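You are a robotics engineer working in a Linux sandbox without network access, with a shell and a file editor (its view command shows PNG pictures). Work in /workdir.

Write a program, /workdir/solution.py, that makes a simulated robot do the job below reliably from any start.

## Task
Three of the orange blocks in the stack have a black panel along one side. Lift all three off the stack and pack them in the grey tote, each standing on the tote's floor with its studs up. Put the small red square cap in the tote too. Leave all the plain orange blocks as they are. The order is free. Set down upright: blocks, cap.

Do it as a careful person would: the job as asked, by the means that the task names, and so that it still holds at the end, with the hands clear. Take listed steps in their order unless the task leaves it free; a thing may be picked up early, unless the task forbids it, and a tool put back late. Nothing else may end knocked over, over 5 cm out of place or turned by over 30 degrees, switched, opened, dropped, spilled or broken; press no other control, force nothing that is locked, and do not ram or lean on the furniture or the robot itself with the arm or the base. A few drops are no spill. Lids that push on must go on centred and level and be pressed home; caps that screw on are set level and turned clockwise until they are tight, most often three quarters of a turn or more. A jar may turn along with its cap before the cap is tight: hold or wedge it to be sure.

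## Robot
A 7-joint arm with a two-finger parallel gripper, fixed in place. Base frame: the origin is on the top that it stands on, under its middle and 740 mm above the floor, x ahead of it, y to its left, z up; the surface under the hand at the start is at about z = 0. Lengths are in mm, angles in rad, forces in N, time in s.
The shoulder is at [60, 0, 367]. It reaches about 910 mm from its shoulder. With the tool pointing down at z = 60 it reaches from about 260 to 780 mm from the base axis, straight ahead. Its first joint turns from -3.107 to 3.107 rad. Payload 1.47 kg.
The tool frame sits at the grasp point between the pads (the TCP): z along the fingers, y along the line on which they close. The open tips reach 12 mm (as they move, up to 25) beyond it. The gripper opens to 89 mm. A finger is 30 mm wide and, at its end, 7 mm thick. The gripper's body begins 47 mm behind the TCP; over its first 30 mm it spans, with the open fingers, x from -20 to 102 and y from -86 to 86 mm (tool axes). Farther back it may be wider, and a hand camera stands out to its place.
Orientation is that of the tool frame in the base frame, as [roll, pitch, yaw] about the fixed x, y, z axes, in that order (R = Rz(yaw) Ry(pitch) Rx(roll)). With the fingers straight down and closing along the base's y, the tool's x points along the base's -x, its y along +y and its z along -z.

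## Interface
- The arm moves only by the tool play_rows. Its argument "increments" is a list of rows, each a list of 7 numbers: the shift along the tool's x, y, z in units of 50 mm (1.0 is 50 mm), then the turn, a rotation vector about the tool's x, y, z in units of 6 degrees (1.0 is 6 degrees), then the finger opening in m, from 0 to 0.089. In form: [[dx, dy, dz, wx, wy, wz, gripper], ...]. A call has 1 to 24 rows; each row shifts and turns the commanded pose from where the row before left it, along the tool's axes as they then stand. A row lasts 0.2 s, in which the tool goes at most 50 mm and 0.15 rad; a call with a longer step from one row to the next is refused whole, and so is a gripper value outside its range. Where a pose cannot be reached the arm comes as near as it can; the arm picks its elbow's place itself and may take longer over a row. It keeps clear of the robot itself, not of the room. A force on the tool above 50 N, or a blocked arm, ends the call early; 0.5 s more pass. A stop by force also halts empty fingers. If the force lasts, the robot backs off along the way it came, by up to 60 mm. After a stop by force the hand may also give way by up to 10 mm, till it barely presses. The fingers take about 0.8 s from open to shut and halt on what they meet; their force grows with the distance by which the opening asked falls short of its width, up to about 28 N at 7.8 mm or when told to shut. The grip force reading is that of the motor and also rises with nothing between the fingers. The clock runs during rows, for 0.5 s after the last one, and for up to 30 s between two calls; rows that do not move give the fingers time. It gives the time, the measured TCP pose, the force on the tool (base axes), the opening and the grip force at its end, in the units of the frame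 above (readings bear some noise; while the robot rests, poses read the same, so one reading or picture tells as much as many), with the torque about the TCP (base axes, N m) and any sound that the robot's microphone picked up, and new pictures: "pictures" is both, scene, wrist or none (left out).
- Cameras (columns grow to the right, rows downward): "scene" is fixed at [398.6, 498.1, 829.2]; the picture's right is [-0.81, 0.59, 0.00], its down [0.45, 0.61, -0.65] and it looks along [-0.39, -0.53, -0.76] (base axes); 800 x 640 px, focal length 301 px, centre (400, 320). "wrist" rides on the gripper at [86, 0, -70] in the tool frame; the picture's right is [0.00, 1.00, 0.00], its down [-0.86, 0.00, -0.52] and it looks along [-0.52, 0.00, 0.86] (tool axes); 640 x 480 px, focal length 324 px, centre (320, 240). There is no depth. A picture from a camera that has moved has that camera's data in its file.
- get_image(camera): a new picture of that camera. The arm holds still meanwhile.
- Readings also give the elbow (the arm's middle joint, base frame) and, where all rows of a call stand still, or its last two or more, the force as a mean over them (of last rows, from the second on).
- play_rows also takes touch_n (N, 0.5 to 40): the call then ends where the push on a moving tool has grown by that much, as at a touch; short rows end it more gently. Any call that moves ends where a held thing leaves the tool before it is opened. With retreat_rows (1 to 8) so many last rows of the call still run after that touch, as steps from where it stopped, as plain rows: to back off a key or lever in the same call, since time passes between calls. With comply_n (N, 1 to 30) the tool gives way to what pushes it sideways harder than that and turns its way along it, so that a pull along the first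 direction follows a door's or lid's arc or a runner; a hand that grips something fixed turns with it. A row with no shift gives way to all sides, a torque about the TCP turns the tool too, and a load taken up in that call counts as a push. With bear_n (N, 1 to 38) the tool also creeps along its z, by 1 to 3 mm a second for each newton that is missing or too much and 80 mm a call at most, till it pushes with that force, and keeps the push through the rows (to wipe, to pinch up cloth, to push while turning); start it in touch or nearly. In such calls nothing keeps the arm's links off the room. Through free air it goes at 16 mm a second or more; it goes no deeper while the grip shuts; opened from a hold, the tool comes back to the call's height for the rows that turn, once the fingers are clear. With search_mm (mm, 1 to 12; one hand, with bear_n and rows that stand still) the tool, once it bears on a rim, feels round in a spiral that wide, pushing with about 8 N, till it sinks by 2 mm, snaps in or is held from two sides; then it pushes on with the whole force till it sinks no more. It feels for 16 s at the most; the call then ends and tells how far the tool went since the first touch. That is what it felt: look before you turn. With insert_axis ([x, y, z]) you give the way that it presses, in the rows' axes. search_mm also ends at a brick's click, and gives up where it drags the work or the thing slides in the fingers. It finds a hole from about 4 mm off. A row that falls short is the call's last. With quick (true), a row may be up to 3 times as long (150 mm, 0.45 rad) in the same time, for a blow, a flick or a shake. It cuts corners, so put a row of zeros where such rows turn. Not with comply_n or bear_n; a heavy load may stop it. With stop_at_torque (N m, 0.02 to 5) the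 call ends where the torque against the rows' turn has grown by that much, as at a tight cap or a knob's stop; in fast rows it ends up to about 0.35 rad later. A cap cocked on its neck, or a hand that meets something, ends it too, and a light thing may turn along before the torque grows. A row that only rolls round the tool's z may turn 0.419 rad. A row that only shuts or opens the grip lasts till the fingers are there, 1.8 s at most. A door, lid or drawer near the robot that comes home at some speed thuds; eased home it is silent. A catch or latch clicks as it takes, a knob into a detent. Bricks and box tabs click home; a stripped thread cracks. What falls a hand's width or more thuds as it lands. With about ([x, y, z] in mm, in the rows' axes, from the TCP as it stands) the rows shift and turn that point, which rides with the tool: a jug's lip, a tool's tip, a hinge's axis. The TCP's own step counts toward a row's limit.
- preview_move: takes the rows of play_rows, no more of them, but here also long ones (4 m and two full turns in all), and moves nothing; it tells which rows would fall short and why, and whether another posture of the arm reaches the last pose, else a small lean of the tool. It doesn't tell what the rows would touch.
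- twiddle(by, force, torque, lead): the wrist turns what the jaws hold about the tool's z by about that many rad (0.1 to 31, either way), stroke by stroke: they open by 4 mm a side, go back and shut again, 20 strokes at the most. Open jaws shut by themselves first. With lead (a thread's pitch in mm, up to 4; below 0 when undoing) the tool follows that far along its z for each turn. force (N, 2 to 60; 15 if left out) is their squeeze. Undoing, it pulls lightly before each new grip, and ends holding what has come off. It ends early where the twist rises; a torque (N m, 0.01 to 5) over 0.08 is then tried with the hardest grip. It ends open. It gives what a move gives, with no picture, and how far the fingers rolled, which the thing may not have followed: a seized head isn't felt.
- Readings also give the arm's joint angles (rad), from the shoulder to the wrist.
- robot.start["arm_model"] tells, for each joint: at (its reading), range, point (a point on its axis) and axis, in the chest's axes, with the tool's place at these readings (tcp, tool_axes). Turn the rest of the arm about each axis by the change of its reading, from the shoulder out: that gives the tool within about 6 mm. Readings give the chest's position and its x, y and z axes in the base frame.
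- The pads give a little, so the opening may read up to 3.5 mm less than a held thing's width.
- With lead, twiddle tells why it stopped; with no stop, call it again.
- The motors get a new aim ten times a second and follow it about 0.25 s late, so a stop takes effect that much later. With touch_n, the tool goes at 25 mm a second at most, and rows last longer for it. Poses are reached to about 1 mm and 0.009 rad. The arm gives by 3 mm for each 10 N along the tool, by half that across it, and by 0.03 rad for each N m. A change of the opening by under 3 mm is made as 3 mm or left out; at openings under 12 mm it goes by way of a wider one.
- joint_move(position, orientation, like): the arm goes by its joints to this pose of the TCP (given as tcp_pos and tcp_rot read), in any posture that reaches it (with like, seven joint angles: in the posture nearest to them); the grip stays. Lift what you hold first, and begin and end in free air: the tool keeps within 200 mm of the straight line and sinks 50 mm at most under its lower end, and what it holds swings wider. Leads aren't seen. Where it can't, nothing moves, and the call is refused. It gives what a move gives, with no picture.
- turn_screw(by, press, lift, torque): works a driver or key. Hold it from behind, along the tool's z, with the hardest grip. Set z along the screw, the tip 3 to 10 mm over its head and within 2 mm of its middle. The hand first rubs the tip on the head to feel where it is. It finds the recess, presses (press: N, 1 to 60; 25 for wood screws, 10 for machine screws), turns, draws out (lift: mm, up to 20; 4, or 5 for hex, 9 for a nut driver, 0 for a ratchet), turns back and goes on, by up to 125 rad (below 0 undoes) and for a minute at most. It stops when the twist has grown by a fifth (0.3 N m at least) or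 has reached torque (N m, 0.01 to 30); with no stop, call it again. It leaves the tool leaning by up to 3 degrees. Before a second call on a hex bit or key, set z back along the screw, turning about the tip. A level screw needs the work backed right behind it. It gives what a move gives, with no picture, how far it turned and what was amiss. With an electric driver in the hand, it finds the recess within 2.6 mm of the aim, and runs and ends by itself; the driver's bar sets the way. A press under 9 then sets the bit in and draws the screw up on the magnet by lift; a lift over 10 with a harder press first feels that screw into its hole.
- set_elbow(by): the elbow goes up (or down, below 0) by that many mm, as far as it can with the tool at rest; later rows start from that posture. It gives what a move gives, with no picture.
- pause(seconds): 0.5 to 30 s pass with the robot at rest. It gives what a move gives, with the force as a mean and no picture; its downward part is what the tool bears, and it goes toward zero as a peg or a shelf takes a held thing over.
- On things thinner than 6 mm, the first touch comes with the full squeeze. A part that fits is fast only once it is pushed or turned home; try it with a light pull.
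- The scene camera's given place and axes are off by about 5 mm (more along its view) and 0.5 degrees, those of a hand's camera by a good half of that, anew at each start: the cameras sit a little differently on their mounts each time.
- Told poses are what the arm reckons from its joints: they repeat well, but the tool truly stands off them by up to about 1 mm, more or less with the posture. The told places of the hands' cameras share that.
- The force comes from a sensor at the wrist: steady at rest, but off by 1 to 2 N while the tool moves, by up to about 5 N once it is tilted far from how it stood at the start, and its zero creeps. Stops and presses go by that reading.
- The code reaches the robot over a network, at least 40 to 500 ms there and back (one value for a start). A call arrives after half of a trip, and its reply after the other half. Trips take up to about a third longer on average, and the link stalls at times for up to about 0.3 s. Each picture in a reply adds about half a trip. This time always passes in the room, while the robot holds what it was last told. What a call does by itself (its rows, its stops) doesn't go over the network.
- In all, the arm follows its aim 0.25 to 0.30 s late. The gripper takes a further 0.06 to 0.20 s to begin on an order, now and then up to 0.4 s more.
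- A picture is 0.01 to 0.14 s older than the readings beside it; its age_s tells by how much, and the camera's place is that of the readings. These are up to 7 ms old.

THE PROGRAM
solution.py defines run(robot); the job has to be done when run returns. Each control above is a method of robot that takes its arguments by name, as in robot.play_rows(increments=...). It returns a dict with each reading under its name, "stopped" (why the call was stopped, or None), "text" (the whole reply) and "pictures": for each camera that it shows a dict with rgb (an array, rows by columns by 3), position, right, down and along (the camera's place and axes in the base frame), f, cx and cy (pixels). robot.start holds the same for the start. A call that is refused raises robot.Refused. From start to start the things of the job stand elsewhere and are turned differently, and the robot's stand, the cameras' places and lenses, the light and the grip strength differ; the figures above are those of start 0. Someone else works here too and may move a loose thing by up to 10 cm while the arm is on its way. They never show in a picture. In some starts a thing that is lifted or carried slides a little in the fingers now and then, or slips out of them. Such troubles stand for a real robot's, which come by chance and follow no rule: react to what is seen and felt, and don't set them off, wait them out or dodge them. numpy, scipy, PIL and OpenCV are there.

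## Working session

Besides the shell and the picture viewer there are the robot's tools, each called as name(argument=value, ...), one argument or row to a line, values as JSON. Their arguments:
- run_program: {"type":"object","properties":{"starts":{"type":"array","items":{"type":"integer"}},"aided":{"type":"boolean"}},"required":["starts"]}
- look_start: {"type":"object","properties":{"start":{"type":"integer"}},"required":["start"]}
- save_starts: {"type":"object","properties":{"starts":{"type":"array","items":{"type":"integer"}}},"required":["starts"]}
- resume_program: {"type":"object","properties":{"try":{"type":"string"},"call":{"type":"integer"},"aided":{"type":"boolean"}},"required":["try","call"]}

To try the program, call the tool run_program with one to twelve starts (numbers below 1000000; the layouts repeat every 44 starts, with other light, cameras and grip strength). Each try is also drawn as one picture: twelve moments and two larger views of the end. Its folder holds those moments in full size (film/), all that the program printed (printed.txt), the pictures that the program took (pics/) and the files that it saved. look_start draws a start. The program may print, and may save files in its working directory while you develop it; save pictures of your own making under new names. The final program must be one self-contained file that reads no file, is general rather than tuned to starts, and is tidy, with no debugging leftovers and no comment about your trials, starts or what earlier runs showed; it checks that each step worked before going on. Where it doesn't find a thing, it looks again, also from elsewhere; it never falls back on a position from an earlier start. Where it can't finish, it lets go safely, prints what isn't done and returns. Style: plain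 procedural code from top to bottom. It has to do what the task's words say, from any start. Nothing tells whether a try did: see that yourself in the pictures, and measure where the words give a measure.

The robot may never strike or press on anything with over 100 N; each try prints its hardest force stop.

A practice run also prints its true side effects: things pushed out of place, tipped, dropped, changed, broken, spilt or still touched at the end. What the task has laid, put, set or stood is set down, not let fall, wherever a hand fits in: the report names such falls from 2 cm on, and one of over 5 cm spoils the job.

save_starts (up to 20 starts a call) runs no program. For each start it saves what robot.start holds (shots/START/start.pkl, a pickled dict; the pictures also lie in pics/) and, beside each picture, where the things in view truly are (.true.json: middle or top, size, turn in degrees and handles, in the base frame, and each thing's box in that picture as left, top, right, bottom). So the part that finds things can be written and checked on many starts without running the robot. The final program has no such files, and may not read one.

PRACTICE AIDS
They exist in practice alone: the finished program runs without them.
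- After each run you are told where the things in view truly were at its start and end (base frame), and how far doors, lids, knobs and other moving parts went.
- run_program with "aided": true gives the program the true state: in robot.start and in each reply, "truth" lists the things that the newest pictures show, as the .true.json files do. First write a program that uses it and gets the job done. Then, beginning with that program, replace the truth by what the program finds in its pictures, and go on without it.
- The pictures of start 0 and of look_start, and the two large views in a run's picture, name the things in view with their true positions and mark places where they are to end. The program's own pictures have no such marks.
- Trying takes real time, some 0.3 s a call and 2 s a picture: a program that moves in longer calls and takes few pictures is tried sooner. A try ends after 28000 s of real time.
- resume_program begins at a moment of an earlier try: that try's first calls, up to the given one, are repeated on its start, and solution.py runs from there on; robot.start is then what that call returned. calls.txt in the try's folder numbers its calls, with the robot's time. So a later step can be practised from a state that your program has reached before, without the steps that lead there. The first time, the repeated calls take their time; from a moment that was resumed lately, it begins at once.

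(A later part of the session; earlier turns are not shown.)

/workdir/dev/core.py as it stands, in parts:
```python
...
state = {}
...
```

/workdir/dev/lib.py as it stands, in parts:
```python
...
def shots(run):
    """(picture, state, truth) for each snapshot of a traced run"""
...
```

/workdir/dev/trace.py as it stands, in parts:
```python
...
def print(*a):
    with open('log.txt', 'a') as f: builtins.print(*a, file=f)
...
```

```bash
cd /workdir/dev; cat vision.py shapes.py wire.py
```

```text
# ---------------------------------------------------------------- pictures

def remounted(picture, mount):
    return {**picture, "camera": picture["camera"] @ mount}


def camera_matrix(picture):
    lens = np.array([[picture["f"], 0, picture["cx"] - 0.5], [0, picture["f"], picture["cy"] - 0.5], [0, 0, 1]])
    return lens @ picture["camera"][:3, :3].T


def project(picture, points):
    seen = (points - picture["camera"][:3, 3]) @ camera_matrix(picture).T
    return seen[..., :2] / np.maximum(seen[..., 2:], 1)


def rays(picture, columns, rows):
    pixels = np.stack([columns, rows, np.ones_like(rows)], axis=-1)
    return unit(pixels @ inverse(camera_matrix(picture)).T)


def pierce(origin, directions, box):
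    """Where rays enter and leave a box; those that miss it leave before they enter."""
    frame, half = box
    slowness = 1 / (frame[:3, :3].T @ directions.T + 1e-9)
    middle = ((frame[:3, 3] - origin) @ frame[:3, :3])[:, None] * slowness
    spread = np.abs(slowness) * np.array(half)[:, None]
    return (middle - spread).max(axis=0), (middle + spread).min(axis=0)


def depth(origin, directions, boxes):
    """How far rays go till they meet one of the boxes."""
    nearest = np.full(len(directions), np.inf)
    for box in boxes:
        enter, leave = pierce(origin, directions, box)
        nearest = np.where((leave > np.maximum(enter, 0)) & (enter < nearest), enter, nearest)
    return nearest


def covered(picture, boxes):
    """Which pixels the boxes cover."""
    mask = np.zeros(picture["rgb"].shape[:2], np.uint8)
    for box in boxes:
        outline = np.clip(project(picture, corners(box)), -2e4, 2e4)
        cv2.fillConvexPoly(mask, cv2.convexHull(outline.astype(np.int32)), 1)
    return mask > 0


def finger_boxes(tool, gap):
    boxes = []
    for side in (-1, 1):
        boxes.append((tool @ pose((0, side * (gap / 2 + 6), tip_length(gap) - 20)), (19, 11, 24)))
        boxes.append((tool @ pose((0, side * (gap / 2 + 10), tip_length(gap) - 50)), (19, 18, 16)))
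        boxes.append((tool @ pose((0, side * 42, -48)), (19, 42, 14)))
    return boxes


def with_glare(layer, bright):
    """A colour layer with those bright patches added that the colour mostly surrounds."""
    patches, count = ndimage.label(bright & (layer < 0.9))
    borders = np.where(patches == 0, ndimage.maximum_filter(patches, 5), 0).ravel()
    enclosed = np.bincount(borders, layer.ravel() - 0.5, count + 1) > 0
    return np.where(enclosed[patches] & (patches > 0), 1, layer)


def develop(picture):
    """Adds colour layers to a picture just taken; they are NaN where the fingers are."""
    rgb = cv2.GaussianBlur(np.asarray(picture["rgb"], np.float32), (0, 0), 0.7)
    red, green, blue = np.moveaxis(rgb, 2, 0)
    chroma = red - np.minimum(green, blue)
    hue = (green - blue) / np.maximum(chroma, 1)
    vivid = np.maximum(np.minimum((chroma / (red + 1) - 0.66) / 0.12, (chroma - 55) / 25), (chroma - 110) / 30)
    orange = np.minimum(vivid, (hue - 0.27) / 0.08)
    ruddy = np.minimum.reduce([(0.66 - green / (red + 1)) / 0.1, (red - green - 14) / 8, (0.22 - hue) / 0.08])
    layers = {"orange": with_glare(np.clip(0.5 + orange / 2, 0, 1), (red + chroma / 2 > 215) & (ruddy < 0)),
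              "red": with_glare(np.clip(0.5 + ruddy / 2, 0, 1), (red > 150) & (red - green > 35) & (hue < 0.25)),
              "pale": 4 * np.log(rgb.min(axis=2) + 15), "bright": 4 * np.log(rgb.max(axis=2) + 15),
              "warm": (red + green - 0.3 * blue) / 60}
    camera = np.eye(4)
    camera[:3] = np.column_stack([picture[key] for key in ("right", "down", "along", "position")])
    picture = {**picture, "camera": camera @ state["mount"]}
    held = [] if state["held"] is None else solid(state["held"]["shape"], state["tool"] @ inverse(state["grip"]), 8)
    layers["pale"][covered(picture, held)] = np.nan
    fingers = covered(picture, finger_boxes(state["tool"], state["gap"]))
    return {**picture, **{name: np.where(fingers, np.nan, layer) for name, layer in layers.items()}}


# ---------------------------------------------------------------- flat patterns

# A pattern is a list of patches: (layer, what, sign, x, y, half length, half width).
# `what` is the layer's "level" or its slope along "x" or "y".
RIM = [patch for side in (-1, 1) for half, sign in ((TOTE_OUTER, -side), (TOTE_INNER, side))
       for patch in (("pale", "x", sign, side * half[0], 0, 0, 125), ("pale", "y", sign, 0, side * half[1], 175, 0))]
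PANEL_TOP = [("orange", "level", -1, -36, 40, 36, 5), ("orange", "level", -1, 36, 40, 36, 5),
             ("orange", "level", 1, -94, 39, 2, 6), ("orange", "level", 1, 94, 39, 2, 6),
             ("orange", "level", 1, 0, 20, 92, 5), ("orange", "level", 1, 0, -15, 92, 28)]
TOP_EDGES = [("warm", "y", -1, -38, 30.3, 36, 0), ("warm", "y", -1, 38, 30.3, 36, 0),
             ("warm", "x", 1, -99.5, 0, 0, 44), ("warm", "x", -1, 99.5, 0, 0, 44), ("warm", "y", 1, 0, -49.5, 92, 0)]


def plan_views(picture, frame, reach, cell, layer):
    """A layer redrawn on a frame's x-y plane, as its level and its two slopes."""
    corner = carried(frame, [(-reach * cell, -reach * cell, 0)])[0] - picture["camera"][:3, 3]
    warp = camera_matrix(picture) @ np.column_stack([cell * frame[:3, 0], cell * frame[:3, 1], corner])
    flat = cv2.warpPerspective(picture[layer], warp, (2 * reach + 1,) * 2,
                               flags=cv2.INTER_LINEAR | cv2.WARP_INVERSE_MAP, borderValue=np.nan)
    if layer == "orange":
        return {"level": 2 * flat - 1}
    along_y, along_x = np.gradient(cv2.GaussianBlur(flat, (5, 5), 0.8))
    return {"x": along_x / (np.abs(along_x) + 0.25), "y": along_y / (np.abs(along_y) + 0.25)}


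def patch_scores(pictures, pattern, frame, span, cell):
    """For shifts of up to `span` cells: how well each patch fits, and how much of it is seen."""
    cells = np.round(np.array([patch[3:] for patch in pattern]) / cell).astype(int)
    reach = span + (np.abs(cells[:, :2]) + cells[:, 2:]).max() + 4
    views = [plan_views(picture, frame, reach, cell, pattern[0][0]) for picture in pictures]
    sums = {what: [cv2.integral(sum(part(view[what]) for view in views).astype(np.float32))
                   for part in (np.nan_to_num, np.isfinite)] for what in views[0]}
    fits, seen = [], []
    for (_, what, sign, *_), (x, y, dx, dy) in zip(pattern, cells):
        left, right, top, bottom = (slice(reach + edge - span, reach + edge + span + 1)
                                    for edge in (x - dx, x + dx + 1, y - dy, y + dy + 1))
        total, count = ((table[bottom, right] - table[bottom, left] - table[top, right] + table[top, left])
                        / ((2 * dx + 1) * (2 * dy + 1)) for table in sums[what])
        fits.append(sign * total)
        seen.append(count)
    return np.array(fits), np.array(seen)


def matches(pictures, pattern, around, span, yaws, cell, count=1):
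    """The poses in the plane of `around` where a pattern fits best, the best first."""
    found, span = [], int(span / cell)
    for yaw in yaws:
        frame = around @ turn("z", yaw)
        score = patch_scores(pictures, pattern, frame, span, cell)[0].mean(axis=0)
        for _ in range(count):
            row, column = np.unravel_index(np.argmax(score), score.shape)
            found.append((score[row, column], frame @ pose(((column - span) * cell, (row - span) * cell, 0))))
            cv2.circle(score, (int(column), int(row)), int(70 / cell), -1, -1)
    return sorted(found, key=lambda match: -match[0])


def edge_marks(picture, pattern, frame, width):
    """Where a pattern's edges show within `width` of a pose.

    Gives a row for each spot in view: its ray in camera axes, the axis across the edge,
    the edge's place on that axis, and whether there is a clear edge at all.
    """
    steps = np.arange(-width - 3, width + 3.1, 0.5)
    marks = []
    for layer, what, sign, x, y, dx, dy in pattern:
        axis = "xy".index(what)
        spots = np.linspace((x - dx, y - dy, 0), (x + dx, y + dy, 0), int((dx + dy) / 4))
        lines = carried(frame, spots[:, None] + steps[:, None] * np.eye(3)[axis])
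        pixels = project(picture, lines).astype(np.float32)
        values = cv2.remap(picture[layer], pixels, None, cv2.INTER_LINEAR, borderValue=np.nan)
        slopes = sign * ndimage.gaussian_filter1d(values, 2, axis=1, order=1, mode="nearest")[:, 6:-6]
        for slope, row in zip(slopes, pixels[:, 6:-6]):
            if np.isfinite(slope).all():
                column, line = row[np.argmax(slope)] + 0.5
                marks.append((column - picture["cx"], line - picture["cy"], picture["f"],
                              axis, (x, y)[axis], slope.max() > 0.03))
    return np.array(marks).reshape(-1, 6)


def edge_errors(camera, marks, frame):
    """How far the marks lie off the edges of a pattern at a pose."""
    local = inverse(frame) @ camera
    directions = marks[:, :3] @ local[:3, :3].T
    spots = local[:3, 3] - directions * local[2, 3] / directions[:, 2:]
    return np.where(marks[:, 3] == 0, spots[:, 0], spots[:, 1]) - marks[:, 4]


def fit_edges(pictures, pattern, frame, mount_play=(1e-3, 1e-3)):
    """Refines a pattern's pose in its plane, and the camera's mounting within (mm, degrees).

    Gives the pose, the share of the visible edges that fit it, and the mounting's change.
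    """
    mount = np.eye(4)
    play = np.array([30, 30, 10, *np.repeat(mount_play, (3, 2)), 1e-3])
    for width in (11, 6, 4):
        marks = [edge_marks(remounted(picture, mount), pattern, frame, width) for picture in pictures]
        clear = [rows[rows[:, 5] > 0] for rows in marks]

        def unpack(change):
            return frame @ pose((*change[:2], 0), change[2]), nudge(change[3:])

        def errors(change):
            new_frame, new_mount = unpack(change)
            misses = np.concatenate([edge_errors(picture["camera"] @ new_mount, rows, new_frame)
                                     for picture, rows in zip(pictures, clear)])
            return np.concatenate([misses / np.hypot(1, misses / 4), change / play])

        result = least_squares(errors, np.zeros(9), x_scale=play, max_nfev=30)
        frame, mount = unpack(result.x)
    return frame, np.sum(np.abs(result.fun[:-9]) < 2) / max(sum(map(len, marks)), 20), mount


# ---------------------------------------------------------------- patches of colour

def sample(picture, layer, points):
    """A layer's values where a grid of points shows; NaN where they are out of sight."""
    values = cv2.remap(picture[layer], project(picture, points).astype(np.float32), None,
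                       cv2.INTER_LINEAR, borderValue=np.nan)
    origin = picture["camera"][:3, 3]
    hidden = depth(origin, points.reshape(-1, 3) - origin, tote_walls()) < 1
    return np.where(hidden.reshape(values.shape), np.nan, values)


def grid(around, span, height):
    steps = np.arange(-span, span + 1, GRID_CELL)
    return np.stack(np.broadcast_arrays(around[0] + steps, around[1] + steps[:, None], height), axis=-1)


def unexplained(pictures, thing):
    """The pictures with the other known things of this thing's colour blanked in that colour's layer."""
    colour = thing["colour"]
    return [{**picture, colour: np.where(covered(picture, others(thing, 5, colour)), np.nan, picture[colour])}
            for picture in pictures]


def lumps(pictures, thing, around, span, heights):
    """The places within `span` that the pictures agree to be filled with a thing's colour, the surest first."""
    points, pictures = np.array([grid(around, span, height) for height in heights]), unexplained(pictures, thing)
    votes = np.array([sum(np.nan_to_num(3 * sample(picture, thing["colour"], level) - 2) for picture in pictures)
                      for level in points])
    votes = ndimage.gaussian_filter(np.maximum(votes, 0), (1, 2.5, 2.5))
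    peaks = (votes == ndimage.maximum_filter(votes, (9, 15, 15))) & (votes > 0.4)
    peaks &= np.linalg.norm((points - around)[..., :2], axis=-1) < span
    return points[peaks][np.argsort(-votes[peaks])]


def filled(pictures, thing, frame):
    """The share of a thing's body that shows its colour, were it at this pose."""
    body, half = solid(thing["shape"], frame)[0]
    points = carried(body, [np.array(list(itertools.product((-0.8, -0.3, 0.3, 0.8), repeat=3))) * half])
    values = np.array([sample(picture, thing["colour"], points) for picture in pictures])
    return np.nansum(values) / max(np.isfinite(values).sum(), 1)


# ---------------------------------------------------------------- solid things

def wires(box, step):
    """Spots along a box's edges: each a point, the edge's direction and the normals of its two faces."""
    frame, half = box
    spots = []
    for (along, *across), signs in itertools.product(((0, 1, 2), (1, 2, 0), (2, 0, 1)), CORNER_SIGNS[:4, 1:]):
        direction, normals = np.eye(3)[along], np.eye(3)[across] * signs[:, None]
        for share in np.linspace(-1, 1, 2 * int(2 * half[along] / step) + 1)[1::2]:
            spots.append((frame[:3, 3] + (normals.sum(axis=0) + share * direction) * half, direction, *normals))
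    return np.array(spots)


def with_edges(picture, thing):
    """Adds the depth of what may hide a thing, and for eight directions the distance to an edge near its colour."""
    rgb = cv2.GaussianBlur(np.asarray(picture["rgb"], np.float32), (0, 0), 1.2)
    grey, tint = (np.array([cv2.Sobel(rgb @ np.float32(mix), -1, *order) for order in ((1, 0), (0, 1))])
                  for mix in ((1, 1, 1), (2, -2, 0)))
    slopes = np.where(np.hypot(*grey) > np.hypot(*tint), grey, tint)
    edges = cv2.Canny(*slopes.astype(np.int16), 25, 50, L2gradient=True) > 0
    edges &= ndimage.maximum_filter(picture[thing["colour"]] > 0.5, 31)
    angle = np.arctan2(-slopes[0], slopes[1])
    gaps = [cv2.distanceTransform(np.uint8(~edges | (np.abs(wrapped(angle - way, np.pi)) > 0.33)), cv2.DIST_L2, 5)
            for way in np.arange(8) * np.pi / 8]
    rows, columns = np.indices(edges.shape)[:, 2::4, 2::4]
    depths = depth(picture["camera"][:3, 3], rays(picture, columns.ravel(), rows.ravel()), tote_walls() + others(thing))
    blind = ndimage.binary_dilation(np.isnan(picture["red"][rows, columns]), border_value=1)
    return {**picture, "edges": np.array(gaps), "depth": np.where(blind, 0, depths.reshape(rows.shape))}


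def wire_hits(picture, spots, frames, width):
    """For each pose and spot: from 0.6 on a like edge to -0.4 at `width` from it; NaN where it is out of sight."""
    origin, points = picture["camera"][:3, 3], carried(frames, spots[:, 0])
    pixels, distances = project(picture, points), np.linalg.norm(points - origin, axis=-1)
    runs = project(picture, carried(frames, spots[:, 0] + spots[:, 1])) - pixels
    ways = np.round(np.arctan2(runs[..., 1], runs[..., 0]) * 8 / np.pi).astype(int) % 8
    columns, rows = (np.clip(pixels[..., axis] + 0.5, 0, picture["red"].shape[1 - axis] - 1).astype(int)
                     for axis in (0, 1))
    misses = np.minimum(picture["edges"][ways, rows, columns] * np.minimum(distances / picture["f"], 1.5) / width, 1)
    eyes = np.einsum("nj,njk->nk", origin - frames[:, :3, 3], frames[:, :3, :3])
    facing = np.any([eyes @ normals.T > dot(spots[:, 0], normals) for normals in (spots[:, 2], spots[:, 3])], axis=0)
    return np.where(facing & (picture["depth"][rows // 4, columns // 4] > distances - 10), 0.6 - misses, np.nan)


def poses_of(rows):
    """Poses from rows of x, y, z, roll, pitch and yaw in degrees."""
    frames = shifted(np.tile(np.eye(4), (len(rows), 1, 1)), rows[:, :3])
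    frames[:, :3, :3] = Rotation.from_euler("xyz", rows[:, 3:], degrees=True).as_matrix()
    return frames


def narrow_down(views, frames, width, free):
    """One round of a search. Gives the top score, and the best poses followed by variations of them."""
    hits = np.hstack([wire_hits(picture, spots, frames, width) for picture, spots in views])
    scores = np.nansum(hits, axis=1) / np.sqrt(np.isfinite(hits).sum(axis=1) + 20)
    best = frames[np.argsort(-scores)[:width**2]]
    parents = best[random.integers(len(best), size=12 * width**2 + 200)]
    changes = poses_of(random.normal(0, width / 4, (len(parents), 6)) * free)
    return scores.max(), np.concatenate([best, parents @ changes])


def polish(pictures, thing, frame, free):
    """Score and pose of a thing, refined with all its edges; it moves in the `free` ones of six ways."""
    body, half = thing["shape"][0]
    boxes = [(pose(), np.subtract(half, 1))]
    boxes += [(inverse(body) @ pose((x, 0, z)), (side / 2, side / 2, 0)) for x, z, side in thing["squares"]]
    spots, views = np.concatenate([wires(box, 13) for box in boxes]), []
    for picture in pictures:
        origin = picture["camera"][:3, 3]
        sights = depth(origin, carried(frame @ body, spots[:, 0]) - origin, solid(thing["shape"], frame, -2))
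        views.append((picture, spots[sights > 1]))
    frames = (frame @ body)[None]
    for width in (12, 10, 8, 6, 5, 4, 4, 4):
        score, frames = narrow_down(views, frames, width, free)
    frame = frames[0] @ inverse(body)
    return score if filled(pictures, thing, frame) > thing["fill"] else 0, frame


def fit_thing(pictures, thing, place, upright=False):
    """Score and pose of a thing seen round a place, whichever way it stands, lies or leans on something."""
    pictures, (body, half) = [with_edges(picture, thing) for picture in pictures], thing["shape"][0]
    reach = thing["room"] + 45
    rows = random.uniform((*(place[:2] - reach), 40, 0, -1, 0), (*(place[:2] + reach), 360, 90, 1, 180), (200000, 6))
    rows[:, 4] = 45 * rows[:, 4]**3
    free = LEVEL if upright else ANY_WAY
    frames = poses_of(rows[:8000] * LEVEL + (0, 0, half[2], 0, 0, 0) if upright else rows)
    for width in (24, 20, 16, 13, 10, 8):
        ends = carried(frames, [(half[1] - half[0], 0, 0), (half[0] - half[1], 0, 0)])
        gap = np.minimum(box_distance(ends, tote_walls() + others(thing)), ends[..., 2]).min(axis=1) - half[2]
        spots = wires((pose(), np.subtract(half, 1)), half[0] * (20 + width) / 100)
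        _, frames = narrow_down([(picture, spots) for picture in pictures],
                                frames[np.abs(gap + 5) <= max(25, np.abs(gap + 5).min())], width, free)
    return max((polish(pictures, thing, frames[0] @ flip @ inverse(body), free)
                for flip in thing["flips"][:1 if upright else None]), key=first)


def refit(pictures, thing, frame, free=LEVEL):
    """A thing's pose, refined from one that it should be near; None if it isn't seen there."""
    score, frame = polish([with_edges(picture, thing) for picture in pictures], thing, frame, free)
    return frame if score > KNOWN_SCORE else None
```

```bash
cd /workdir/dev; cat trace.py inject.py dropnear.py resume.py cfg.py lib.py mk.sh show.sh log.sh; ls ../runs | tail -15
```

```text
# ---- dev tracing (never part of the final file)
import builtins, pickle, time as _time, functools, copy
_shots = []; np.set_printoptions(suppress=True)
def print(*a):
    with open('log.txt', 'a') as f: builtins.print(*a, file=f)
def _s(v):
    if isinstance(v, np.ndarray) and v.shape == (4, 4): return f"<{v[0,3]:.1f} {v[1,3]:.1f} {v[2,3]:.1f} h{heading(v):.1f} t{tilt(v):.0f}>"
    if isinstance(v, np.ndarray): return str(v.round(1)) if v.size < 8 else f'arr{v.shape}'
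    if isinstance(v, dict): return f"{v['name']}:{v.get('status')}{_s(v.get('pose'))}" if 'name' in v else f"pic{v.get('n','')}"
    if isinstance(v, (list, tuple)): return '[' + ' '.join(map(_s, v)) + ']' if len(v) < 6 else f'list{len(v)}'
    if isinstance(v, (float, np.floating)): return f'{v:.2f}'
    return '' if hasattr(v, 'play_rows') else str(v)
def _trace(name):
    f = globals()[name]
    def g(*a, **k):
        t = _time.process_time(); before = ' '.join(map(_s, a)); r = f(*a, **k)
        print(f"{state.get('clock',0):.0f} c{state.get('calls',0)} {name}({before}) -> {_s(r)} gap {state['gap']} [{_time.process_time()-t:.1f}s]"); return r
    globals()[name] = g
for _n in 'fit_tote fit_stacked fit_thing refit plan_move grasp lower tote_in_place locate panel_shares'.split():
    if _n in globals(): _trace(_n)
_follow = follow
def follow(robot, path, **k):
    ok = _follow(robot, path, **k)
    if not ok and 'touch_n' not in k: print('   SHORT', state['calls'], _s(state['tool']), 'goal', _s(path[-1]), state['joints'])
    return ok
_note = note
def note(reply):
    state['joints'] = np.array(reply['joint angles']); state['clock'] = reply['clock']; state['calls'] = state.get('calls', -1) + 1
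    if reply.get('stopped') or 'heard' in reply['text']: print('   STOP', state['calls'], reply['tcp_pos'], reply['finger_gap'], reply['wrist_force'], (reply.get('stopped') or '')[:70], [l for l in reply['text'].split('\n') if 'heard' in l])
    return _note(reply)
def snapshot(robot):
    r = robot.get_image(camera="wrist"); state['calls'] += 1
    _shots.append((r, copy.deepcopy({k: v for k, v in state.items() if k != 'survey'})))
    state['truth'] = r.get('truth') or []
    return {**develop(r["pictures"]["wrist"]), 'n': len(_shots) - 1}
_examine = examine
def examine(robot, thing, place):
    f = _examine(robot, thing, place)
    T = [t for t in state['truth'] if t['name'] == ('cap marker' if thing['name'] == 'cap' else 'star block')]
    c = None if f is None else carried(f, [(0, 0, -47 if thing['name'] == 'cap' else -38.2)])[0]
    t = min(T, key=lambda t: np.linalg.norm(t['centre'] - (place if c is None else c)), default=None)
    print('   EXAM', thing['name'], _s(place), 'got', _s(c), f is not None and round(tilt(f)), 'true', t and (t['centre'], t['tilt']))
    return f
_run = run
def run(robot):
    try: _run(robot)
    finally:
        print('END', [_s(t) + f" x{t.get('tries')}" for t in state['things']])
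        for r, _ in _shots: r['pictures']['wrist'].pop('rgb')
        pickle.dump(_shots, open('shots.pkl', 'wb'))
_sf = set_fingers
def set_fingers(robot, opening):
    _sf(robot, opening)
    if opening == 0: print('   SHUT', state['calls'], state['gap'])

# ---- dev: injected drops
import os
DROP_P, DROP_CAP, DROP_MAX = 0.6, 1, 4
_rng = np.random.default_rng(int.from_bytes(os.urandom(4), 'little'))
_g2 = grasp
def grasp(robot, thing, grip):
    ok = _g2(robot, thing, grip)
    state['drop_in'] = None
    if ok and not thing.get('dropped') and state.get('drops', 0) < DROP_MAX:
        thing['dropped'] = True
        if _rng.random() < (DROP_CAP if thing['name'] == 'cap' else DROP_P):
            state['drop_in'] = _rng.uniform(120 if thing['name'] == 'cap' else 50, apart(thing['pose'], state['tote']) + (350 if thing['name'] == 'cap' else 200))
    return ok
_f2 = follow
def follow(robot, path, **k):
    if state['held'] is None or state.get('drop_in') is None: return _f2(robot, path, **k)
    P = np.array([state['tool']] + list(path))[:, :3, 3]
    way = np.cumsum(np.linalg.norm(np.diff(P, axis=0), axis=1))
    if way[-1] < state['drop_in']:
        state['drop_in'] -= way[-1]; return _f2(robot, path, **k)
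    i = int(np.searchsorted(way, state['drop_in'])); state['drop_in'] = None; state['drops'] = state.get('drops', 0) + 1
    if i > 3 and not _f2(robot, path[:i - 3], **k): return False
    state['opening'] = state['gap'] + 4
    _f2(robot, (path[max(i - 3, 0):i + 2] + [path[min(i + 1, len(path) - 1)]] * 3), **k)
    state['opening'] = 0
    _f2(robot, [state['tool']] * 4)
    print('   DROP', state['held']['name'], _s(state['tool'] @ inverse(state['grip'])), state['gap'])
    return False

# ---- dev: one drop close to the stack, then pictures only
import os
_rng = np.random.default_rng(int.from_bytes(os.urandom(4), 'little'))
_which = _rng.choice([0, 1, 2, 2]); _far = _rng.uniform(25, 125 if _which == 2 else 70)
_g2 = grasp
def grasp(robot, thing, grip):
    ok = _g2(robot, thing, grip)
    state['drop'] = ok and not state.get('dropped') and sum(t['status'] == 'packed' for t in state['things']) == _which
    return ok
_f2 = follow
def follow(robot, path, **k):
    thing = state['held']
    if thing is None or not state.get('drop'): return _f2(robot, path, **k)
    far = np.array([apart(p @ inverse(state['grip']), thing['pose']) for p in path])
    if far.max() < 20: return _f2(robot, path, **k)
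    i = int(np.argmax(far > _far)); state['drop'] = False; state['dropped'] = True
    rows, last = [], state['tool']
    for n, tool in enumerate(path[:i + 2]):
        step = inverse(last) @ tool; last = tool
        rows.append([*(step[:3, 3] / 50).tolist(), *(Rotation.from_matrix(step[:3, :3]).as_rotvec(degrees=True) / 6).tolist(), 0.056 if n >= i - 1 else 0])
    r = robot.play_rows(increments=rows + [[0] * 6 + [0.056]] * 3); state['calls'] += 1
    r = robot.play_rows(increments=[[0] * 7] * 4); r['stopped'] = 'injected'
    note(r)
    print('   DROP', _which, _s(state['tool'] @ inverse(state['grip'])), state['gap'])
    return False

# ---- dev: take the state of an earlier try (RESUME = run, shot)
def find_tote(robot):
    import glob
    from PIL import Image
    d = '/workdir/runs/' + RESUME[0]; S = pickle.load(open(d + '/shots.pkl', 'rb'))
    F = sorted(glob.glob(d + '/pics/*_wrist.png'))[-len(S):]; P = []
    for i in range(5):
        state.update({k: S[i][1][k] for k in ('tool', 'gap', 'mount')})
        P.append(develop({**S[i][0]['pictures']['wrist'], 'rgb': np.array(Image.open(F[i]).convert('RGB'))}))
    st = [s for _, s in S if s['calls'] >= RESUME[1]][0]
    state.update({k: st[k] for k in ('mount', 'tote', 'things', 'scenery')}); note(robot.start)
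    state['survey'] = [remounted(p, state['mount']) for p in P]
    for t in state['things']: t.update(CAP if t['name'] == 'cap' else BLOCK)
    set_fingers(robot, FULL_OPENING)
find_stack = find_cap = lambda robot: None
find_plain_blocks = find_bridge = lambda: None
RESUME = '026_start28', 36
_t = transfer
def transfer(robot, thing):
    r = _t(robot, thing)
    if thing['status'] == 'packed': raise RuntimeError('dev end')
    return r
import sys,os
D=os.path.dirname(os.path.abspath(__file__))
for f in ('core','vision','shapes','wire','main'):
    if os.path.exists(f'{D}/{f}.py'): exec(compile(open(f'{D}/{f}.py').read(),f,'exec'))
from data import *
def truth(T,name):
    if name=='tote':return [pose(t['top'][:2]+[180],t['yaw']) for t in T if t['name']=='crate']
    if name=='block':return [pose(t['centre'][:2]+[t['centre'][2]+38.3],t['yaw']-90) for t in T if t['name']=='star block']
    return [pose(t['centre'][:2]+[t['centre'][2]+47],t['yaw']) for t in T if t['name']=='cap marker']
def pic(r,c='wrist'):
    note(r);return develop(r['pictures'][c])
np.set_printoptions(precision=2,suppress=True,linewidth=200)
state.update(mount=np.eye(4),tote=None,held=None,things=[],scenery=[])
def shots(run):
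    """(picture, state, truth) for each snapshot of a traced run"""
    d=glob.glob(f'/workdir/runs/{run}')[0];S=pickle.load(open(d+'/shots.pkl','rb'))
    F=sorted(glob.glob(d+'/pics/*_wrist.png'));F=F[len(F)-len(S):]
    def get(i):
        r,st=S[i];state.update(st);p=dict(r['pictures']['wrist']);p['rgb']=np.array(Image.open(F[i]).convert('RGB'))
        state['truth']=r.get('truth');return develop(p)
    get.n=len(S);get.files=F
    return get
def flat(p,frame,reach,cell):
    corner = carried(frame, [(-reach * cell, -reach * cell, 0)])[0] - p["camera"][:3, 3]
    warp = camera_matrix(p) @ np.column_stack([cell * frame[:3, 0], cell * frame[:3, 1], corner])
    return cv2.warpPerspective(p['rgb'], warp, (2 * reach + 1,) * 2, flags=cv2.INTER_CUBIC | cv2.WARP_INVERSE_MAP)
def draw(p,shape,frame,col=(0,255,0),im=None):
    im=p['rgb'].copy() if im is None else im
    for b in solid(shape,frame):
        q=project(p,corners(b))
        for i,j in itertools.combinations(range(8),2):
            if bin(i^j).count('1')==1:cv2.line(im,tuple(int(v) for v in q[i]),tuple(int(v) for v in q[j]),col,1,cv2.LINE_AA)
    return im
def upd():
    for t in state['things']: t.update({k:v for k,v in (CAP if t['name']=='cap' else BLOCK).items()})
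if os.environ.get('PATCH'):
    _s=open(f'{D}/wire.py').read()
    for _p in os.environ['PATCH'].split(';'):
        assert _p.split('=>')[0] in _s;_s=_s.replace(*_p.split('=>'))
    exec(_s)
#!/bin/sh
# mk.sh [extra dev files]  -> ../solution.py
cd /workdir/dev && cat core.py vision.py shapes.py wire.py main.py "$@" > ../solution.py && python3 -c "import runpy;runpy.run_path('../solution.py')"
#!/bin/sh
# brief log of a run folder pattern
for d in /workdir/runs/$1; do echo "== $(basename $d)"; grep -E "DROP|EXAM|SHORT|left the tool|-> None|-> False|Stopped|Not done|not found" $d/log.txt | sed -e 's/\[pic[^]]*\]//' -e 's/ gap.*//' -e 's/\.[0-9]\b//g' | cut -c1-${2:-150}; done
#!/bin/sh
grep -vE "fit_tote|refit|panel_sh|fit_thing|fit_stacked|locate\(|tote_in_pl" /workdir/runs/$1/log.txt | sed -e 's/\.[0-9]\b//g' -e 's/the force on the tool changed by as much as was as.*\[/touch [/' | cut -c1-${2:-150}
026_start31
027_start28
028_start28
029_start28
030_start28
031_start49
031_start50
031_start51
031_start52
031_start53
031_start54
031_start55
031_start56
031_start57
031_start58
```

```bash
cd /workdir/dev; ./show.sh '031*56*' 220 | uniq | head -90
```

```text
== 031_start56
   STOP 28 [660, -221, 356] 0 [-0, 0, -0] stopped in row 5: the held thing left the tool; the commanded pose is  ['heard: thud']
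   SHORT 28 <660 -221 356 h87 t165> goal <393 39 343 h57 t165> [-0.307  0.534  0.061  1.262 -0.298  1.293 -1.717]
   EXAM block [ 821 -188   50. ] got [ 789 -188   51. ] 90 true ([790, -187, 51], 90)
   SHORT 50 <653 -82 225 h-90 t147> goal <649 -77 222 h-89 t147> [-0.557  0.675  0.305  1.478  0.394  1.189  1.11 ]
   SHORT 51 <651 -77 376 h-89 t147> goal <653 -82 380 h-90 t147> [-0.543  0.588  0.305  1.19   0.386  1.553  1.258]
   STOP 64 [406, 147, 589] 8 [-0, 1, -0] the held thing left the tool; the commanded pose is now the measured o ['heard: thud']
   EXAM block [368.  126 150. ] got None False true ([360, 120, 105], 90)
   EXAM block [458.  216 200. ] got None False true ([360, 120, 105], 90)
   EXAM block [370. 120. 100.] got None False true ([360, 120, 105], 90)
   EXAM block [458.  216 200. ] got None False true ([360, 120, 105], 90)
278 c141 locate( block:fallen<411 208 571 h98 t69>) -> False
   EXAM block [368.  126 150. ] got None False true ([360, 120, 105], 90)
   EXAM block [458.  216 200. ] got None False true ([360, 120, 105], 90)
   EXAM block [370. 120. 100.] got None False true ([360, 120, 105], 90)
   EXAM block [458.  216 200. ] got None False true ([360, 120, 105], 90)
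409 c213 locate( block:fallen<411 208 571 h98 t69>) -> False
   EXAM block [368.  126 150. ] got None False true ([360, 120, 105], 90)
   EXAM block [458.  216 200. ] got None False true ([360, 120, 105], 90)
   EXAM block [370. 120. 100.] got None False true ([360, 120, 105], 90)
   EXAM block [458.  216 200. ] got None False true ([360, 120, 105], 90)
535 c285 locate( block:fallen<411 208 571 h98 t69>) -> False
   EXAM block [368.  126 150. ] got None False true ([360, 120, 105], 90)
   EXAM block [458.  216 200. ] got None False true ([360, 120, 105], 90)
   EXAM block [370. 120. 100.] got None False true ([360, 120, 105], 90)
   EXAM block [458.  216 200. ] got None False true ([360, 120, 105], 90)
661 c357 locate( block:fallen<411 208 571 h98 t69>) -> False
   EXAM block [368.  126 150. ] got None False true ([360, 120, 105], 90)
   EXAM block [458.  216 200. ] got None False true ([360, 120, 105], 90)
   EXAM block [370. 120. 100.] got None False true ([360, 120, 105], 90)
   EXAM block [458.  216 200. ] got None False true ([360, 120, 105], 90)
789 c429 locate( block:fallen<411 208 571 h98 t69>) -> False
   EXAM block [368.  126 150. ] got None False true ([360, 120, 105], 90)
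   EXAM block [458.  216 200. ] got None False true ([360, 120, 105], 90)
   EXAM block [370. 120. 100.] got None False true ([360, 120, 105], 90)
   EXAM block [458.  216 200. ] got None False true ([360, 120, 105], 90)
917 c501 locate( block:fallen<411 208 571 h98 t69>) -> False
   EXAM block [368.  126 150. ] got None False true ([360, 120, 105], 90)
   EXAM block [458.  216 200. ] got None False true ([360, 120, 105], 90)
   EXAM block [370. 120. 100.] got None False true ([360, 120, 105], 90)
   EXAM block [458.  216 200. ] got None False true ([360, 120, 105], 90)
1045 c573 locate( block:fallen<411 208 571 h98 t69>) -> False
   EXAM block [368.  126 150. ] got None False true ([360, 120, 105], 90)
   EXAM block [458.  216 200. ] got None False true ([360, 120, 105], 90)
   EXAM block [370. 120. 100.] got None False true ([360, 120, 105], 90)
   EXAM block [458.  216 200. ] got None False true ([360, 120, 105], 90)
1174 c645 locate( block:fallen<411 208 571 h98 t69>) -> False
   EXAM block [368.  126 150. ] got None False true ([360, 120, 105], 90)
   EXAM block [458.  216 200. ] got None False true ([360, 120, 105], 90)
   EXAM block [370. 120. 100.] got None False true ([360, 120, 105], 90)
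   EXAM block [458.  216 200. ] got None False true ([360, 120, 105], 90)
1304 c717 locate( block:fallen<411 208 571 h98 t69>) -> False
   EXAM block [368.  126 150. ] got None False true ([360, 120, 105], 90)
   EXAM block [458.  216 200. ] got None False true ([360, 120, 105], 90)
   EXAM block [370. 120. 100.] got None False true ([360, 120, 105], 90)
   EXAM block [458.  216 200. ] got None False true ([360, 120, 105], 90)
1431 c789 locate( block:fallen<411 208 571 h98 t69>) -> False
1472 c814 lower( block:stacked<499 -321 260 h-0 t0> <315 158 105 h58 t0> 15) -> False
   SHORT 824 <343 201 347 h-31 t179> goal <341 202 340 h-31 t180> [ 0.457 -0.442  0.145  2.403  0.059  1.169  1.121]
   SHORT 825 <342 201 501 h-31 t180> goal <343 201 510 h-31 t179> [ 0.466 -0.412  0.115  1.937  0.042  1.614  1.129]
   SHORT 834 <341 203 348 h-31 t180> goal <340 203 340 h-31 t180> [ 0.463 -0.436  0.143  2.396  0.061  1.18   1.122]
   SHORT 835 <340 201 501 h-31 t180> goal <341 203 510 h-31 t180> [ 0.436 -0.414  0.138  1.937  0.054  1.62   1.117]
Stopped: there is no way to set the block down in its place
Not done: 3 of the panelled blocks not standing in the tote.
Not done: the cap is not standing in the tote.
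```

```bash
cd /workdir/dev; sed -n 1,60p ../runs/031_start56/log.txt | cut -c1-230; sed -n 44,66p ../runs/031_start56/calls.txt | cut -c1-260
```

```text
25 c16 fit_tote([pic5 pic6 pic7] <418.7 98.5 180.0 h147.0 t0> [2.50 0.20]) -> [<420.5 101.3 180.0 h147.1 t0> 1.00 <-0.2 -0.2 5.8 h-0.0 t0>] gap 88.8 [0.2s]
30 c18 fit_stacked(pic8 <500.6 -426.5 260.6 h-4.0 t0>) -> <497.0 -426.0 260.6 h-2.5 t0> gap 88.8 [0.0s]
30 c18 fit_thing([pic0 pic1 pic2 pic3 pic4] block:NoneNone [750. 550.  55.]) -> [5.02 <791.9 498.2 49.3 h155.8 t90>] gap 88.8 [3.7s]
30 c18 fit_thing([pic0 pic1 pic2 pic3 pic4] block:NoneNone [ -80. -360.   55.]) -> [4.56 <-86.4 -376.3 104.0 h58.5 t2>] gap 88.8 [3.7s]
30 c18 fit_thing([pic0 pic1 pic2 pic3 pic4] block:NoneNone [  420. -1020.    55.]) -> [2.36 <461.3 -963.4 121.4 h84.7 t93>] gap 88.8 [4.5s]
30 c18 fit_thing([pic0 pic1 pic2 pic3 pic4] cap:NoneNone [ 250. -290.   55.] True) -> [5.08 <256.6 -291.3 94.0 h96.4 t0>] gap 88.8 [1.5s]
30 c18 fit_thing([pic0 pic1 pic2 pic3 pic4] cap:NoneNone [-440.  760.   55.] True) -> [-0.50 <-574.1 735.3 94.0 h80.8 t0>] gap 88.8 [1.5s]
30 c18 fit_thing([pic0 pic1 pic2 pic3 pic4] cap:NoneNone [-560.  760.   55.] True) -> [-0.51 <-574.2 735.5 94.0 h80.6 t0>] gap 88.8 [1.5s]
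50 c20 refit([pic9] cap:standing<256.6 -291.3 94.0 h96.4 t0> <256.6 -291.3 94.0 h96.4 t0>) -> <256.6 -290.5 94.0 h97.8 t0> gap 88.8 [0.1s]
50 c20 locate( cap:standing<256.6 -291.3 94.0 h96.4 t0>) -> True gap 88.8 [0.2s]
52 c22 fit_stacked(pic10 <706.1 -332.0 260.6 h-2.5 t0>) -> <706.6 -332.1 260.6 h-2.3 t0> gap 88.8 [0.0s]
52 c22 locate( block:stacked<706.1 -332.0 260.6 h-2.5 t0>) -> True gap 88.8 [0.1s]
52 c22 plan_move(block:stacked<706.6 -332.1 260.6 h-2.3 t0>) -> [<-50.5 -4.9 26.6 h90.0 t165> <438.5 15.8 105.6 h-32.9 t0>] gap 88.8 [0.4s]
   SHUT 26 53.1
64 c26 grasp( block:stacked<706.6 -332.1 260.6 h-2.3 t0> <-50.5 -4.9 26.6 h90.0 t165>) -> True gap 53.1 [0.0s]
   STOP 28 [660.0, -221.5, 356.7] 0.0 [-0.5, 0.1, -0.2] stopped in row 5: the held thing left the tool; the commanded pose is  ['heard: thud']
   SHORT 28 <660.0 -221.5 356.7 h87.9 t165> goal <393.4 39.1 343.2 h57.1 t165> [-0.307  0.534  0.061  1.262 -0.298  1.293 -1.717]
90 c44 fit_thing([pic13 pic14 pic15 pic16] block:fallen<710.8 -218.4 330.4 h-2.0 t0> [ 821.1 -188.4   50. ]) -> [7.09 <786.4 -150.6 51.1 h4.5 t90>] gap 88.8 [4.2s]
90 c44 panel_shares([pic13 pic14 pic15 pic16] <786.4 -150.6 51.1 h4.5 t90>) -> [nan  0.] gap 88.8 [0.0s]
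   EXAM block [ 821.1 -188.4   50. ] got [ 789.4 -188.6   51. ] 90 true ([790.0, -187.0, 51.0], 90)
90 c44 locate( block:fallen<710.8 -218.4 330.4 h-2.0 t0>) -> True gap 88.8 [5.0s]
90 c44 plan_move(block:fallen<786.4 -150.6 51.1 h4.5 t90>) -> [<-50.5 -13.5 25.5 h-90.0 t120> <699.9 -76.9 113.7 h0.0 t27>] gap 88.8 [0.2s]
   SHUT 48 54.1
114 c48 grasp( block:fallen<786.4 -150.6 51.1 h4.5 t90> <-50.5 -13.5 25.5 h-90.0 t120>) -> True gap 54.1 [0.0s]
   SHORT 50 <653.8 -82.3 225.2 h-90.9 t147> goal <649.4 -77.5 222.4 h-89.9 t147> [-0.557  0.675  0.305  1.478  0.394  1.189  1.11 ]
   SHORT 51 <651.6 -77.8 376.2 h-89.9 t147> goal <653.8 -82.3 380.0 h-90.9 t147> [-0.543  0.588  0.305  1.19   0.386  1.553  1.258]
131 c57 fit_tote([pic17 pic18 pic19] <420.5 101.3 180.0 h147.1 t0>) -> [<598.6 -13.9 180.0 h102.1 t0> 0.00 <0.0 0.0 0.0 h0.0 t0>] gap 49.9 [0.1s]
139 c63 fit_tote([pic20 pic21 pic22] <420.5 101.3 180.0 h147.1 t0>) -> [<598.6 -13.9 180.0 h102.1 t0> 0.00 <0.0 0.0 0.0 h0.0 t0>] gap 47.2 [0.1s]
   STOP 64 [406.9, 147.7, 589.3] 8.8 [-0.8, 1.9, -0.1] the held thing left the tool; the commanded pose is now the measured o ['heard: thud']
146 c69 fit_tote([pic23 pic24 pic25] <420.5 101.3 180.0 h147.1 t0>) -> [<415.3 107.7 180.0 h148.5 t0> 0.86 <-0.0 0.0 -0.0 h-0.0 t0>] gap 0.0 [0.2s]
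146 c69 plan_move(block:fallen<411.5 208.1 571.3 h98.5 t69>) -> [<50.5 -7.8 27.6 h-90.0 t135> <675.4 -110.2 115.8 h120.3 t21>] gap 0.0 [0.3s]
172 c85 fit_thing([pic28 pic29 pic30 pic31] block:fallen<411.5 208.1 571.3 h98.5 t69> [368.  126.5 150. ]) -> [-1.80 <340.9 85.9 20.4 h66.9 t174>] gap 88.8 [4.3s]
   EXAM block [368.  126.5 150. ] got None False true ([360.0, 120.0, 105.0], 90)
194 c97 fit_thing([pic32 pic33 pic34 pic35] block:fallen<411.5 208.1 571.3 h98.5 t69> [458.  216.5 200. ]) -> [-0.29 <299.0 103.3 68.2 h67.0 t90>] gap 88.8 [4.4s]
   EXAM block [458.  216.5 200. ] got None False true ([360.0, 120.0, 105.0], 90)
241 c119 fit_thing([pic41 pic42 pic43 pic44] block:fallen<411.5 208.1 571.3 h98.5 t69> [370. 120. 100.]) -> [-1.94 <292.1 106.9 162.2 h63.7 t86>] gap 88.8 [4.6s]
   EXAM block [370. 120. 100.] got None False true ([360.0, 120.0, 105.0], 90)
263 c131 fit_thing([pic45 pic46 pic47 pic48] block:fallen<411.5 208.1 571.3 h98.5 t69> [458.  216.5 200. ]) -> [-0.28 <298.1 102.4 67.6 h67.2 t90>] gap 88.8 [4.1s]
   EXAM block [458.  216.5 200. ] got None False true ([360.0, 120.0, 105.0], 90)
278 c141 locate( block:fallen<411.5 208.1 571.3 h98.5 t69>) -> False gap 88.8 [20.9s]
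304 c157 fit_thing([pic56 pic57 pic58 pic59] block:fallen<411.5 208.1 571.3 h98.5 t69> [368.  126.5 150. ]) -> [-1.85 <299.0 103.8 76.2 h65.0 t88>] gap 88.8 [4.4s]
   EXAM block [368.  126.5 150. ] got None False true ([360.0, 120.0, 105.0], 90)
326 c169 fit_thing([pic60 pic61 pic62 pic63] block:fallen<411.5 208.1 571.3 h98.5 t69> [458.  216.5 200. ]) -> [-0.73 <297.7 103.7 71.6 h66.6 t91>] gap 88.8 [4.0s]
   EXAM block [458.  216.5 200. ] got None False true ([360.0, 120.0, 105.0], 90)
372 c191 fit_thing([pic69 pic70 pic71 pic72] block:fallen<411.5 208.1 571.3 h98.5 t69> [370. 120. 100.]) -> [-2.35 <297.3 106.8 158.1 h68.3 t86>] gap 88.8 [4.6s]
   EXAM block [370. 120. 100.] got None False true ([360.0, 120.0, 105.0], 90)
394 c203 fit_thing([pic73 pic74 pic75 pic76] block:fallen<411.5 208.1 571.3 h98.5 t69> [458.  216.5 200. ]) -> [-0.35 <298.3 102.7 68.1 h66.6 t90>] gap 88.8 [3.7s]
   EXAM block [458.  216.5 200. ] got None False true ([360.0, 120.0, 105.0], 90)
409 c213 locate( block:fallen<411.5 208.1 571.3 h98.5 t69>) -> False gap 88.8 [20.0s]
435 c229 fit_thing([pic84 pic85 pic86 pic87] block:fallen<411.5 208.1 571.3 h98.5 t69> [368.  126.5 150. ]) -> [-2.36 <282.5 97.9 19.7 h155.2 t113>] gap 88.8 [3.7s]
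   EXAM block [368.  126.5 150. ] got None False true ([360.0, 120.0, 105.0], 90)
456 c241 fit_thing([pic88 pic89 pic90 pic91] block:fallen<411.5 208.1 571.3 h98.5 t69> [458.  216.5 200. ]) -> [-0.34 <298.8 104.4 70.5 h66.3 t91>] gap 88.8 [3.5s]
   EXAM block [458.  216.5 200. ] got None False true ([360.0, 120.0, 105.0], 90)
500 c263 fit_thing([pic97 pic98 pic99 pic100] block:fallen<411.5 208.1 571.3 h98.5 t69> [370. 120. 100.]) -> [-0.51 <297.7 99.7 29.6 h159.2 t87>] gap 88.8 [3.6s]
   EXAM block [370. 120. 100.] got None False true ([360.0, 120.0, 105.0], 90)
520 c275 fit_thing([pic101 pic102 pic103 pic104] block:fallen<411.5 208.1 571.3 h98.5 t69> [458.  216.5 200. ]) -> [-1.30 <297.9 104.6 155.1 h66.0 t90>] gap 88.8 [3.7s]
   EXAM block [458.  216.5 200. ] got None False true ([360.0, 120.0, 105.0], 90)
535 c285 locate( block:fallen<411.5 208.1 571.3 h98.5 t69>) -> False gap 88.8 [17.5s]
561 c301 fit_thing([pic112 pic113 pic114 pic115] block:fallen<411.5 208.1 571.3 h98.5 t69> [368.  126.5 150. ]) -> [-2.05 <284.6 96.5 16.5 h157.6 t114>] gap 88.8 [3.7s]
   EXAM block [368.  126.5 150. ] got None False true ([360.0, 120.0, 105.0], 90)
44 90.2 s get_image
45 98.4 s joint_move
46 109.1 s play_rows
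47 112.9 s play_rows
48 114.5 s play_rows
49 119.0 s play_rows
50 124.0 s play_rows
51 126.0 s play_rows
52 128.3 s joint_move
53 128.3 s get_image
54 129.8 s joint_move
55 129.8 s get_image
56 131.4 s joint_move
57 131.4 s get_image
58 134.1 s joint_move
59 134.2 s get_image
60 136.6 s joint_move
61 136.6 s get_image
62 139.0 s joint_move
63 139.1 s get_image
64 141.1 s joint_move
65 141.1 s get_image
66 144.2 s joint_move
```

```bash
cd /workdir/dev; cat data.py; cat > t25.py <<'E'
exec(open("lib.py").read())
g=shots('031_start56')
ims=[]
for i in (16,17,20,22):
    p=g(i); ims.append(p['rgb'])
    print(i,state['tool'][:3,3],state['gap'],[(t['name'],t['centre'],t['tilt'],t['yaw']) for t in state['truth'] if 'star' in t['name']])
im=np.vstack([np.hstack(ims[:2]),np.hstack(ims[2:])])
Image.fromarray(im).resize((960,720)).save('/tmp/a.png')
E
python3 t25.py; ls ../runs/031_start56; ls ../runs/031_start56/film
```

```text
import pickle,glob,numpy as np
from PIL import Image
def logs(pat='runs/00[78]_*'):
    for d in sorted(glob.glob('/workdir/'+pat)):
        yield int(d.split('start')[1]),pickle.load(open(d+'/log.pkl','rb'))
def sheet(ims,cols,w,out='/tmp/a.png'):
    ims=[Image.fromarray(i) for i in ims]
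    h=int(w*ims[0].height/ims[0].width);W=Image.new('RGB',(cols*w,h*((len(ims)+cols-1)//cols)))
    for i,im in enumerate(ims):W.paste(im.resize((w,h),Image.LANCZOS),((i%cols)*w,(i//cols)*h))
    W.save(out)
16 [ 784.5 -179.5  483. ] 88.8 [('star block', [790.0, -187.0, 51.0], 90, -78.0), ('star block', [500.0, -322.0, 222.0], 0, 89.0), ('star block', [497.0, -426.0, 222.0], 0, 88.0)]
17 [239.6 108.8 520.2] 49.9 [('star block', [187.0, 135.0, 447.0], 41, -153.0), ('star block', [500.0, -322.0, 222.0], 0, 89.0), ('star block', [497.0, -426.0, 222.0], 0, 88.0)]
20 [243.8  -1.3 548.5] 47.2 [('star block', [194.0, 49.0, 478.0], 34, -147.0), ('star block', [500.0, -322.0, 222.0], 0, 89.0), ('star block', [497.0, -426.0, 222.0], 0, 88.0)]
22 [492.7 -33.9 593.2] 47.2 [('star block', [487.0, 35.0, 521.0], 17, -168.0), ('star block', [500.0, -322.0, 222.0], 0, 89.0), ('star block', [497.0, -426.0, 222.0], 0, 88.0)]
calls.txt
film
film.png
log.txt
pics
printed.txt
shots.pkl
solution.py
00_0s.png
01_57s.png
02_98s.png
03_179s.png
04_263s.png
05_372s.png
06_517s.png
07_715s.png
08_939s.png
09_1165s.png
10_1364s.png
11_1542s.png
```

View /tmp/a.png

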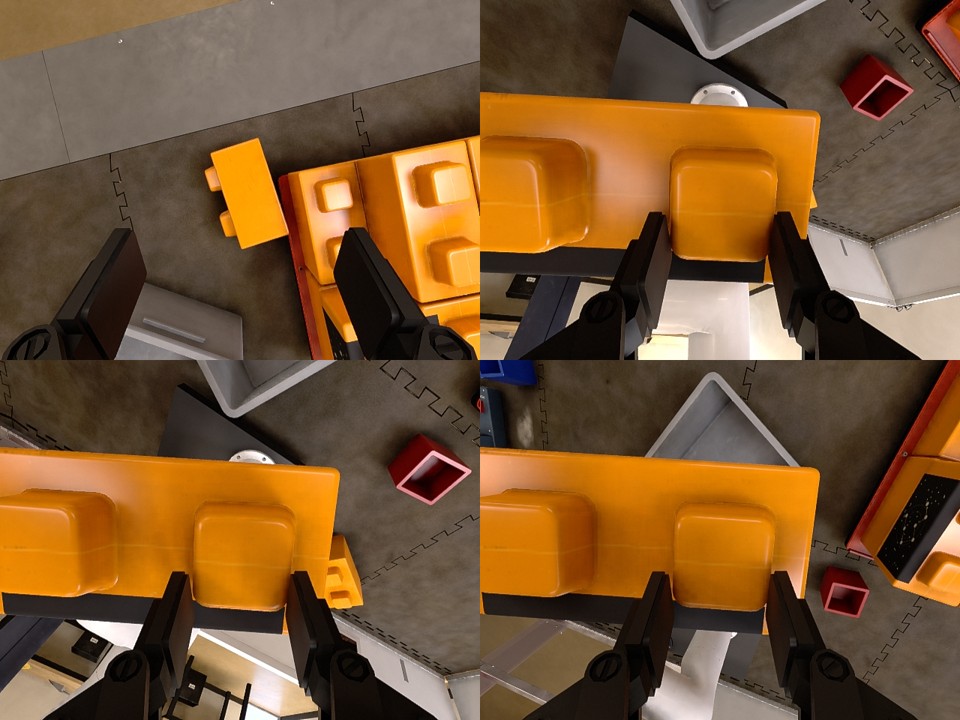

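```bash
cd /workdir/runs; for d in $(ls -d 0[123]*); do if [ -f $d/log.txt ] && ! grep -q "DROP" $d/solution.py && ! grep -q RESUME $d/solution.py; then n=$(grep -c "left the tool" $d/log.txt); e=$(grep EXAM $d/log.txt | sed -e 's/.*EXAM \([a-z]*\).*true/\1/' -e 's/\.0//g' | uniq | tr '\n' ' '); echo "$d $n $e"; fi; done | awk '{c++; if($2>0||NF>2) print} END{print c}'
```

```text
015_start11 1 
016_start55 1 
018_start6 1 
020_start15 2 block ([552, 428, 64], 179) block ([653, 53, 222], 0) block ([374, 457, 68], 0) 
020_start16 2 block ([429, 7, 51], 90) block ([689, -92, 64], 0) 
020_start3 0 cap ([297, -91, 47], 0) 
020_start5 1 block ([807, -33, 64], 0) 
021_start7 0 cap ([420, -115, 43], 90) 
022_start14 0 cap ([287, -420, 43], 90) cap ([273, -434, 43], 90) cap ([258, -448, 43], 90) 
022_start19 1 cap ([260, -500, 43], 90) cap ([333, -460, 43], 90) 
022_start7 0 cap ([438, -101, 43], 90) cap ([443, -102, 47], 180) cap ([438, -101, 43], 90) 
024_start18 1 cap ([750, 302, 47], 0) 
024_start19 1 
024_start20 1 block ([570, 76, 68], 0) block ([353, 626, 222], 0) block ([570, 76, 68], 0) block ([353, 626, 222], 0) block ([570, 76, 68], 0) block ([353, 626, 222], 0) block ([570, 76, 68], 0) block ([353, 626, 222], 0) block ([570, 76, 68], 0) block ([353, 626, 222], 0) block ([570, 76, 68], 0) block ([353, 626, 222], 0) block ([570, 76, 68], 0) block ([353, 626, 222], 0) block ([570, 76, 68], 0) 
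024_start24 0 block ([717, 268, 68], 0) 
031_start52 2 block ([809, -139, 64], 0) 
031_start53 2 cap ([276, -287, 47], 0) cap ([275, -288, 47], 0) cap ([275, -289, 47], 0) 
031_start55 2 cap ([241, -318, 47], 0) cap ([240, -318, 47], 0) 
031_start56 2 block ([790, -187, 51], 90) block ([360, 120, 105], 90) 
031_start58 1 
45
```

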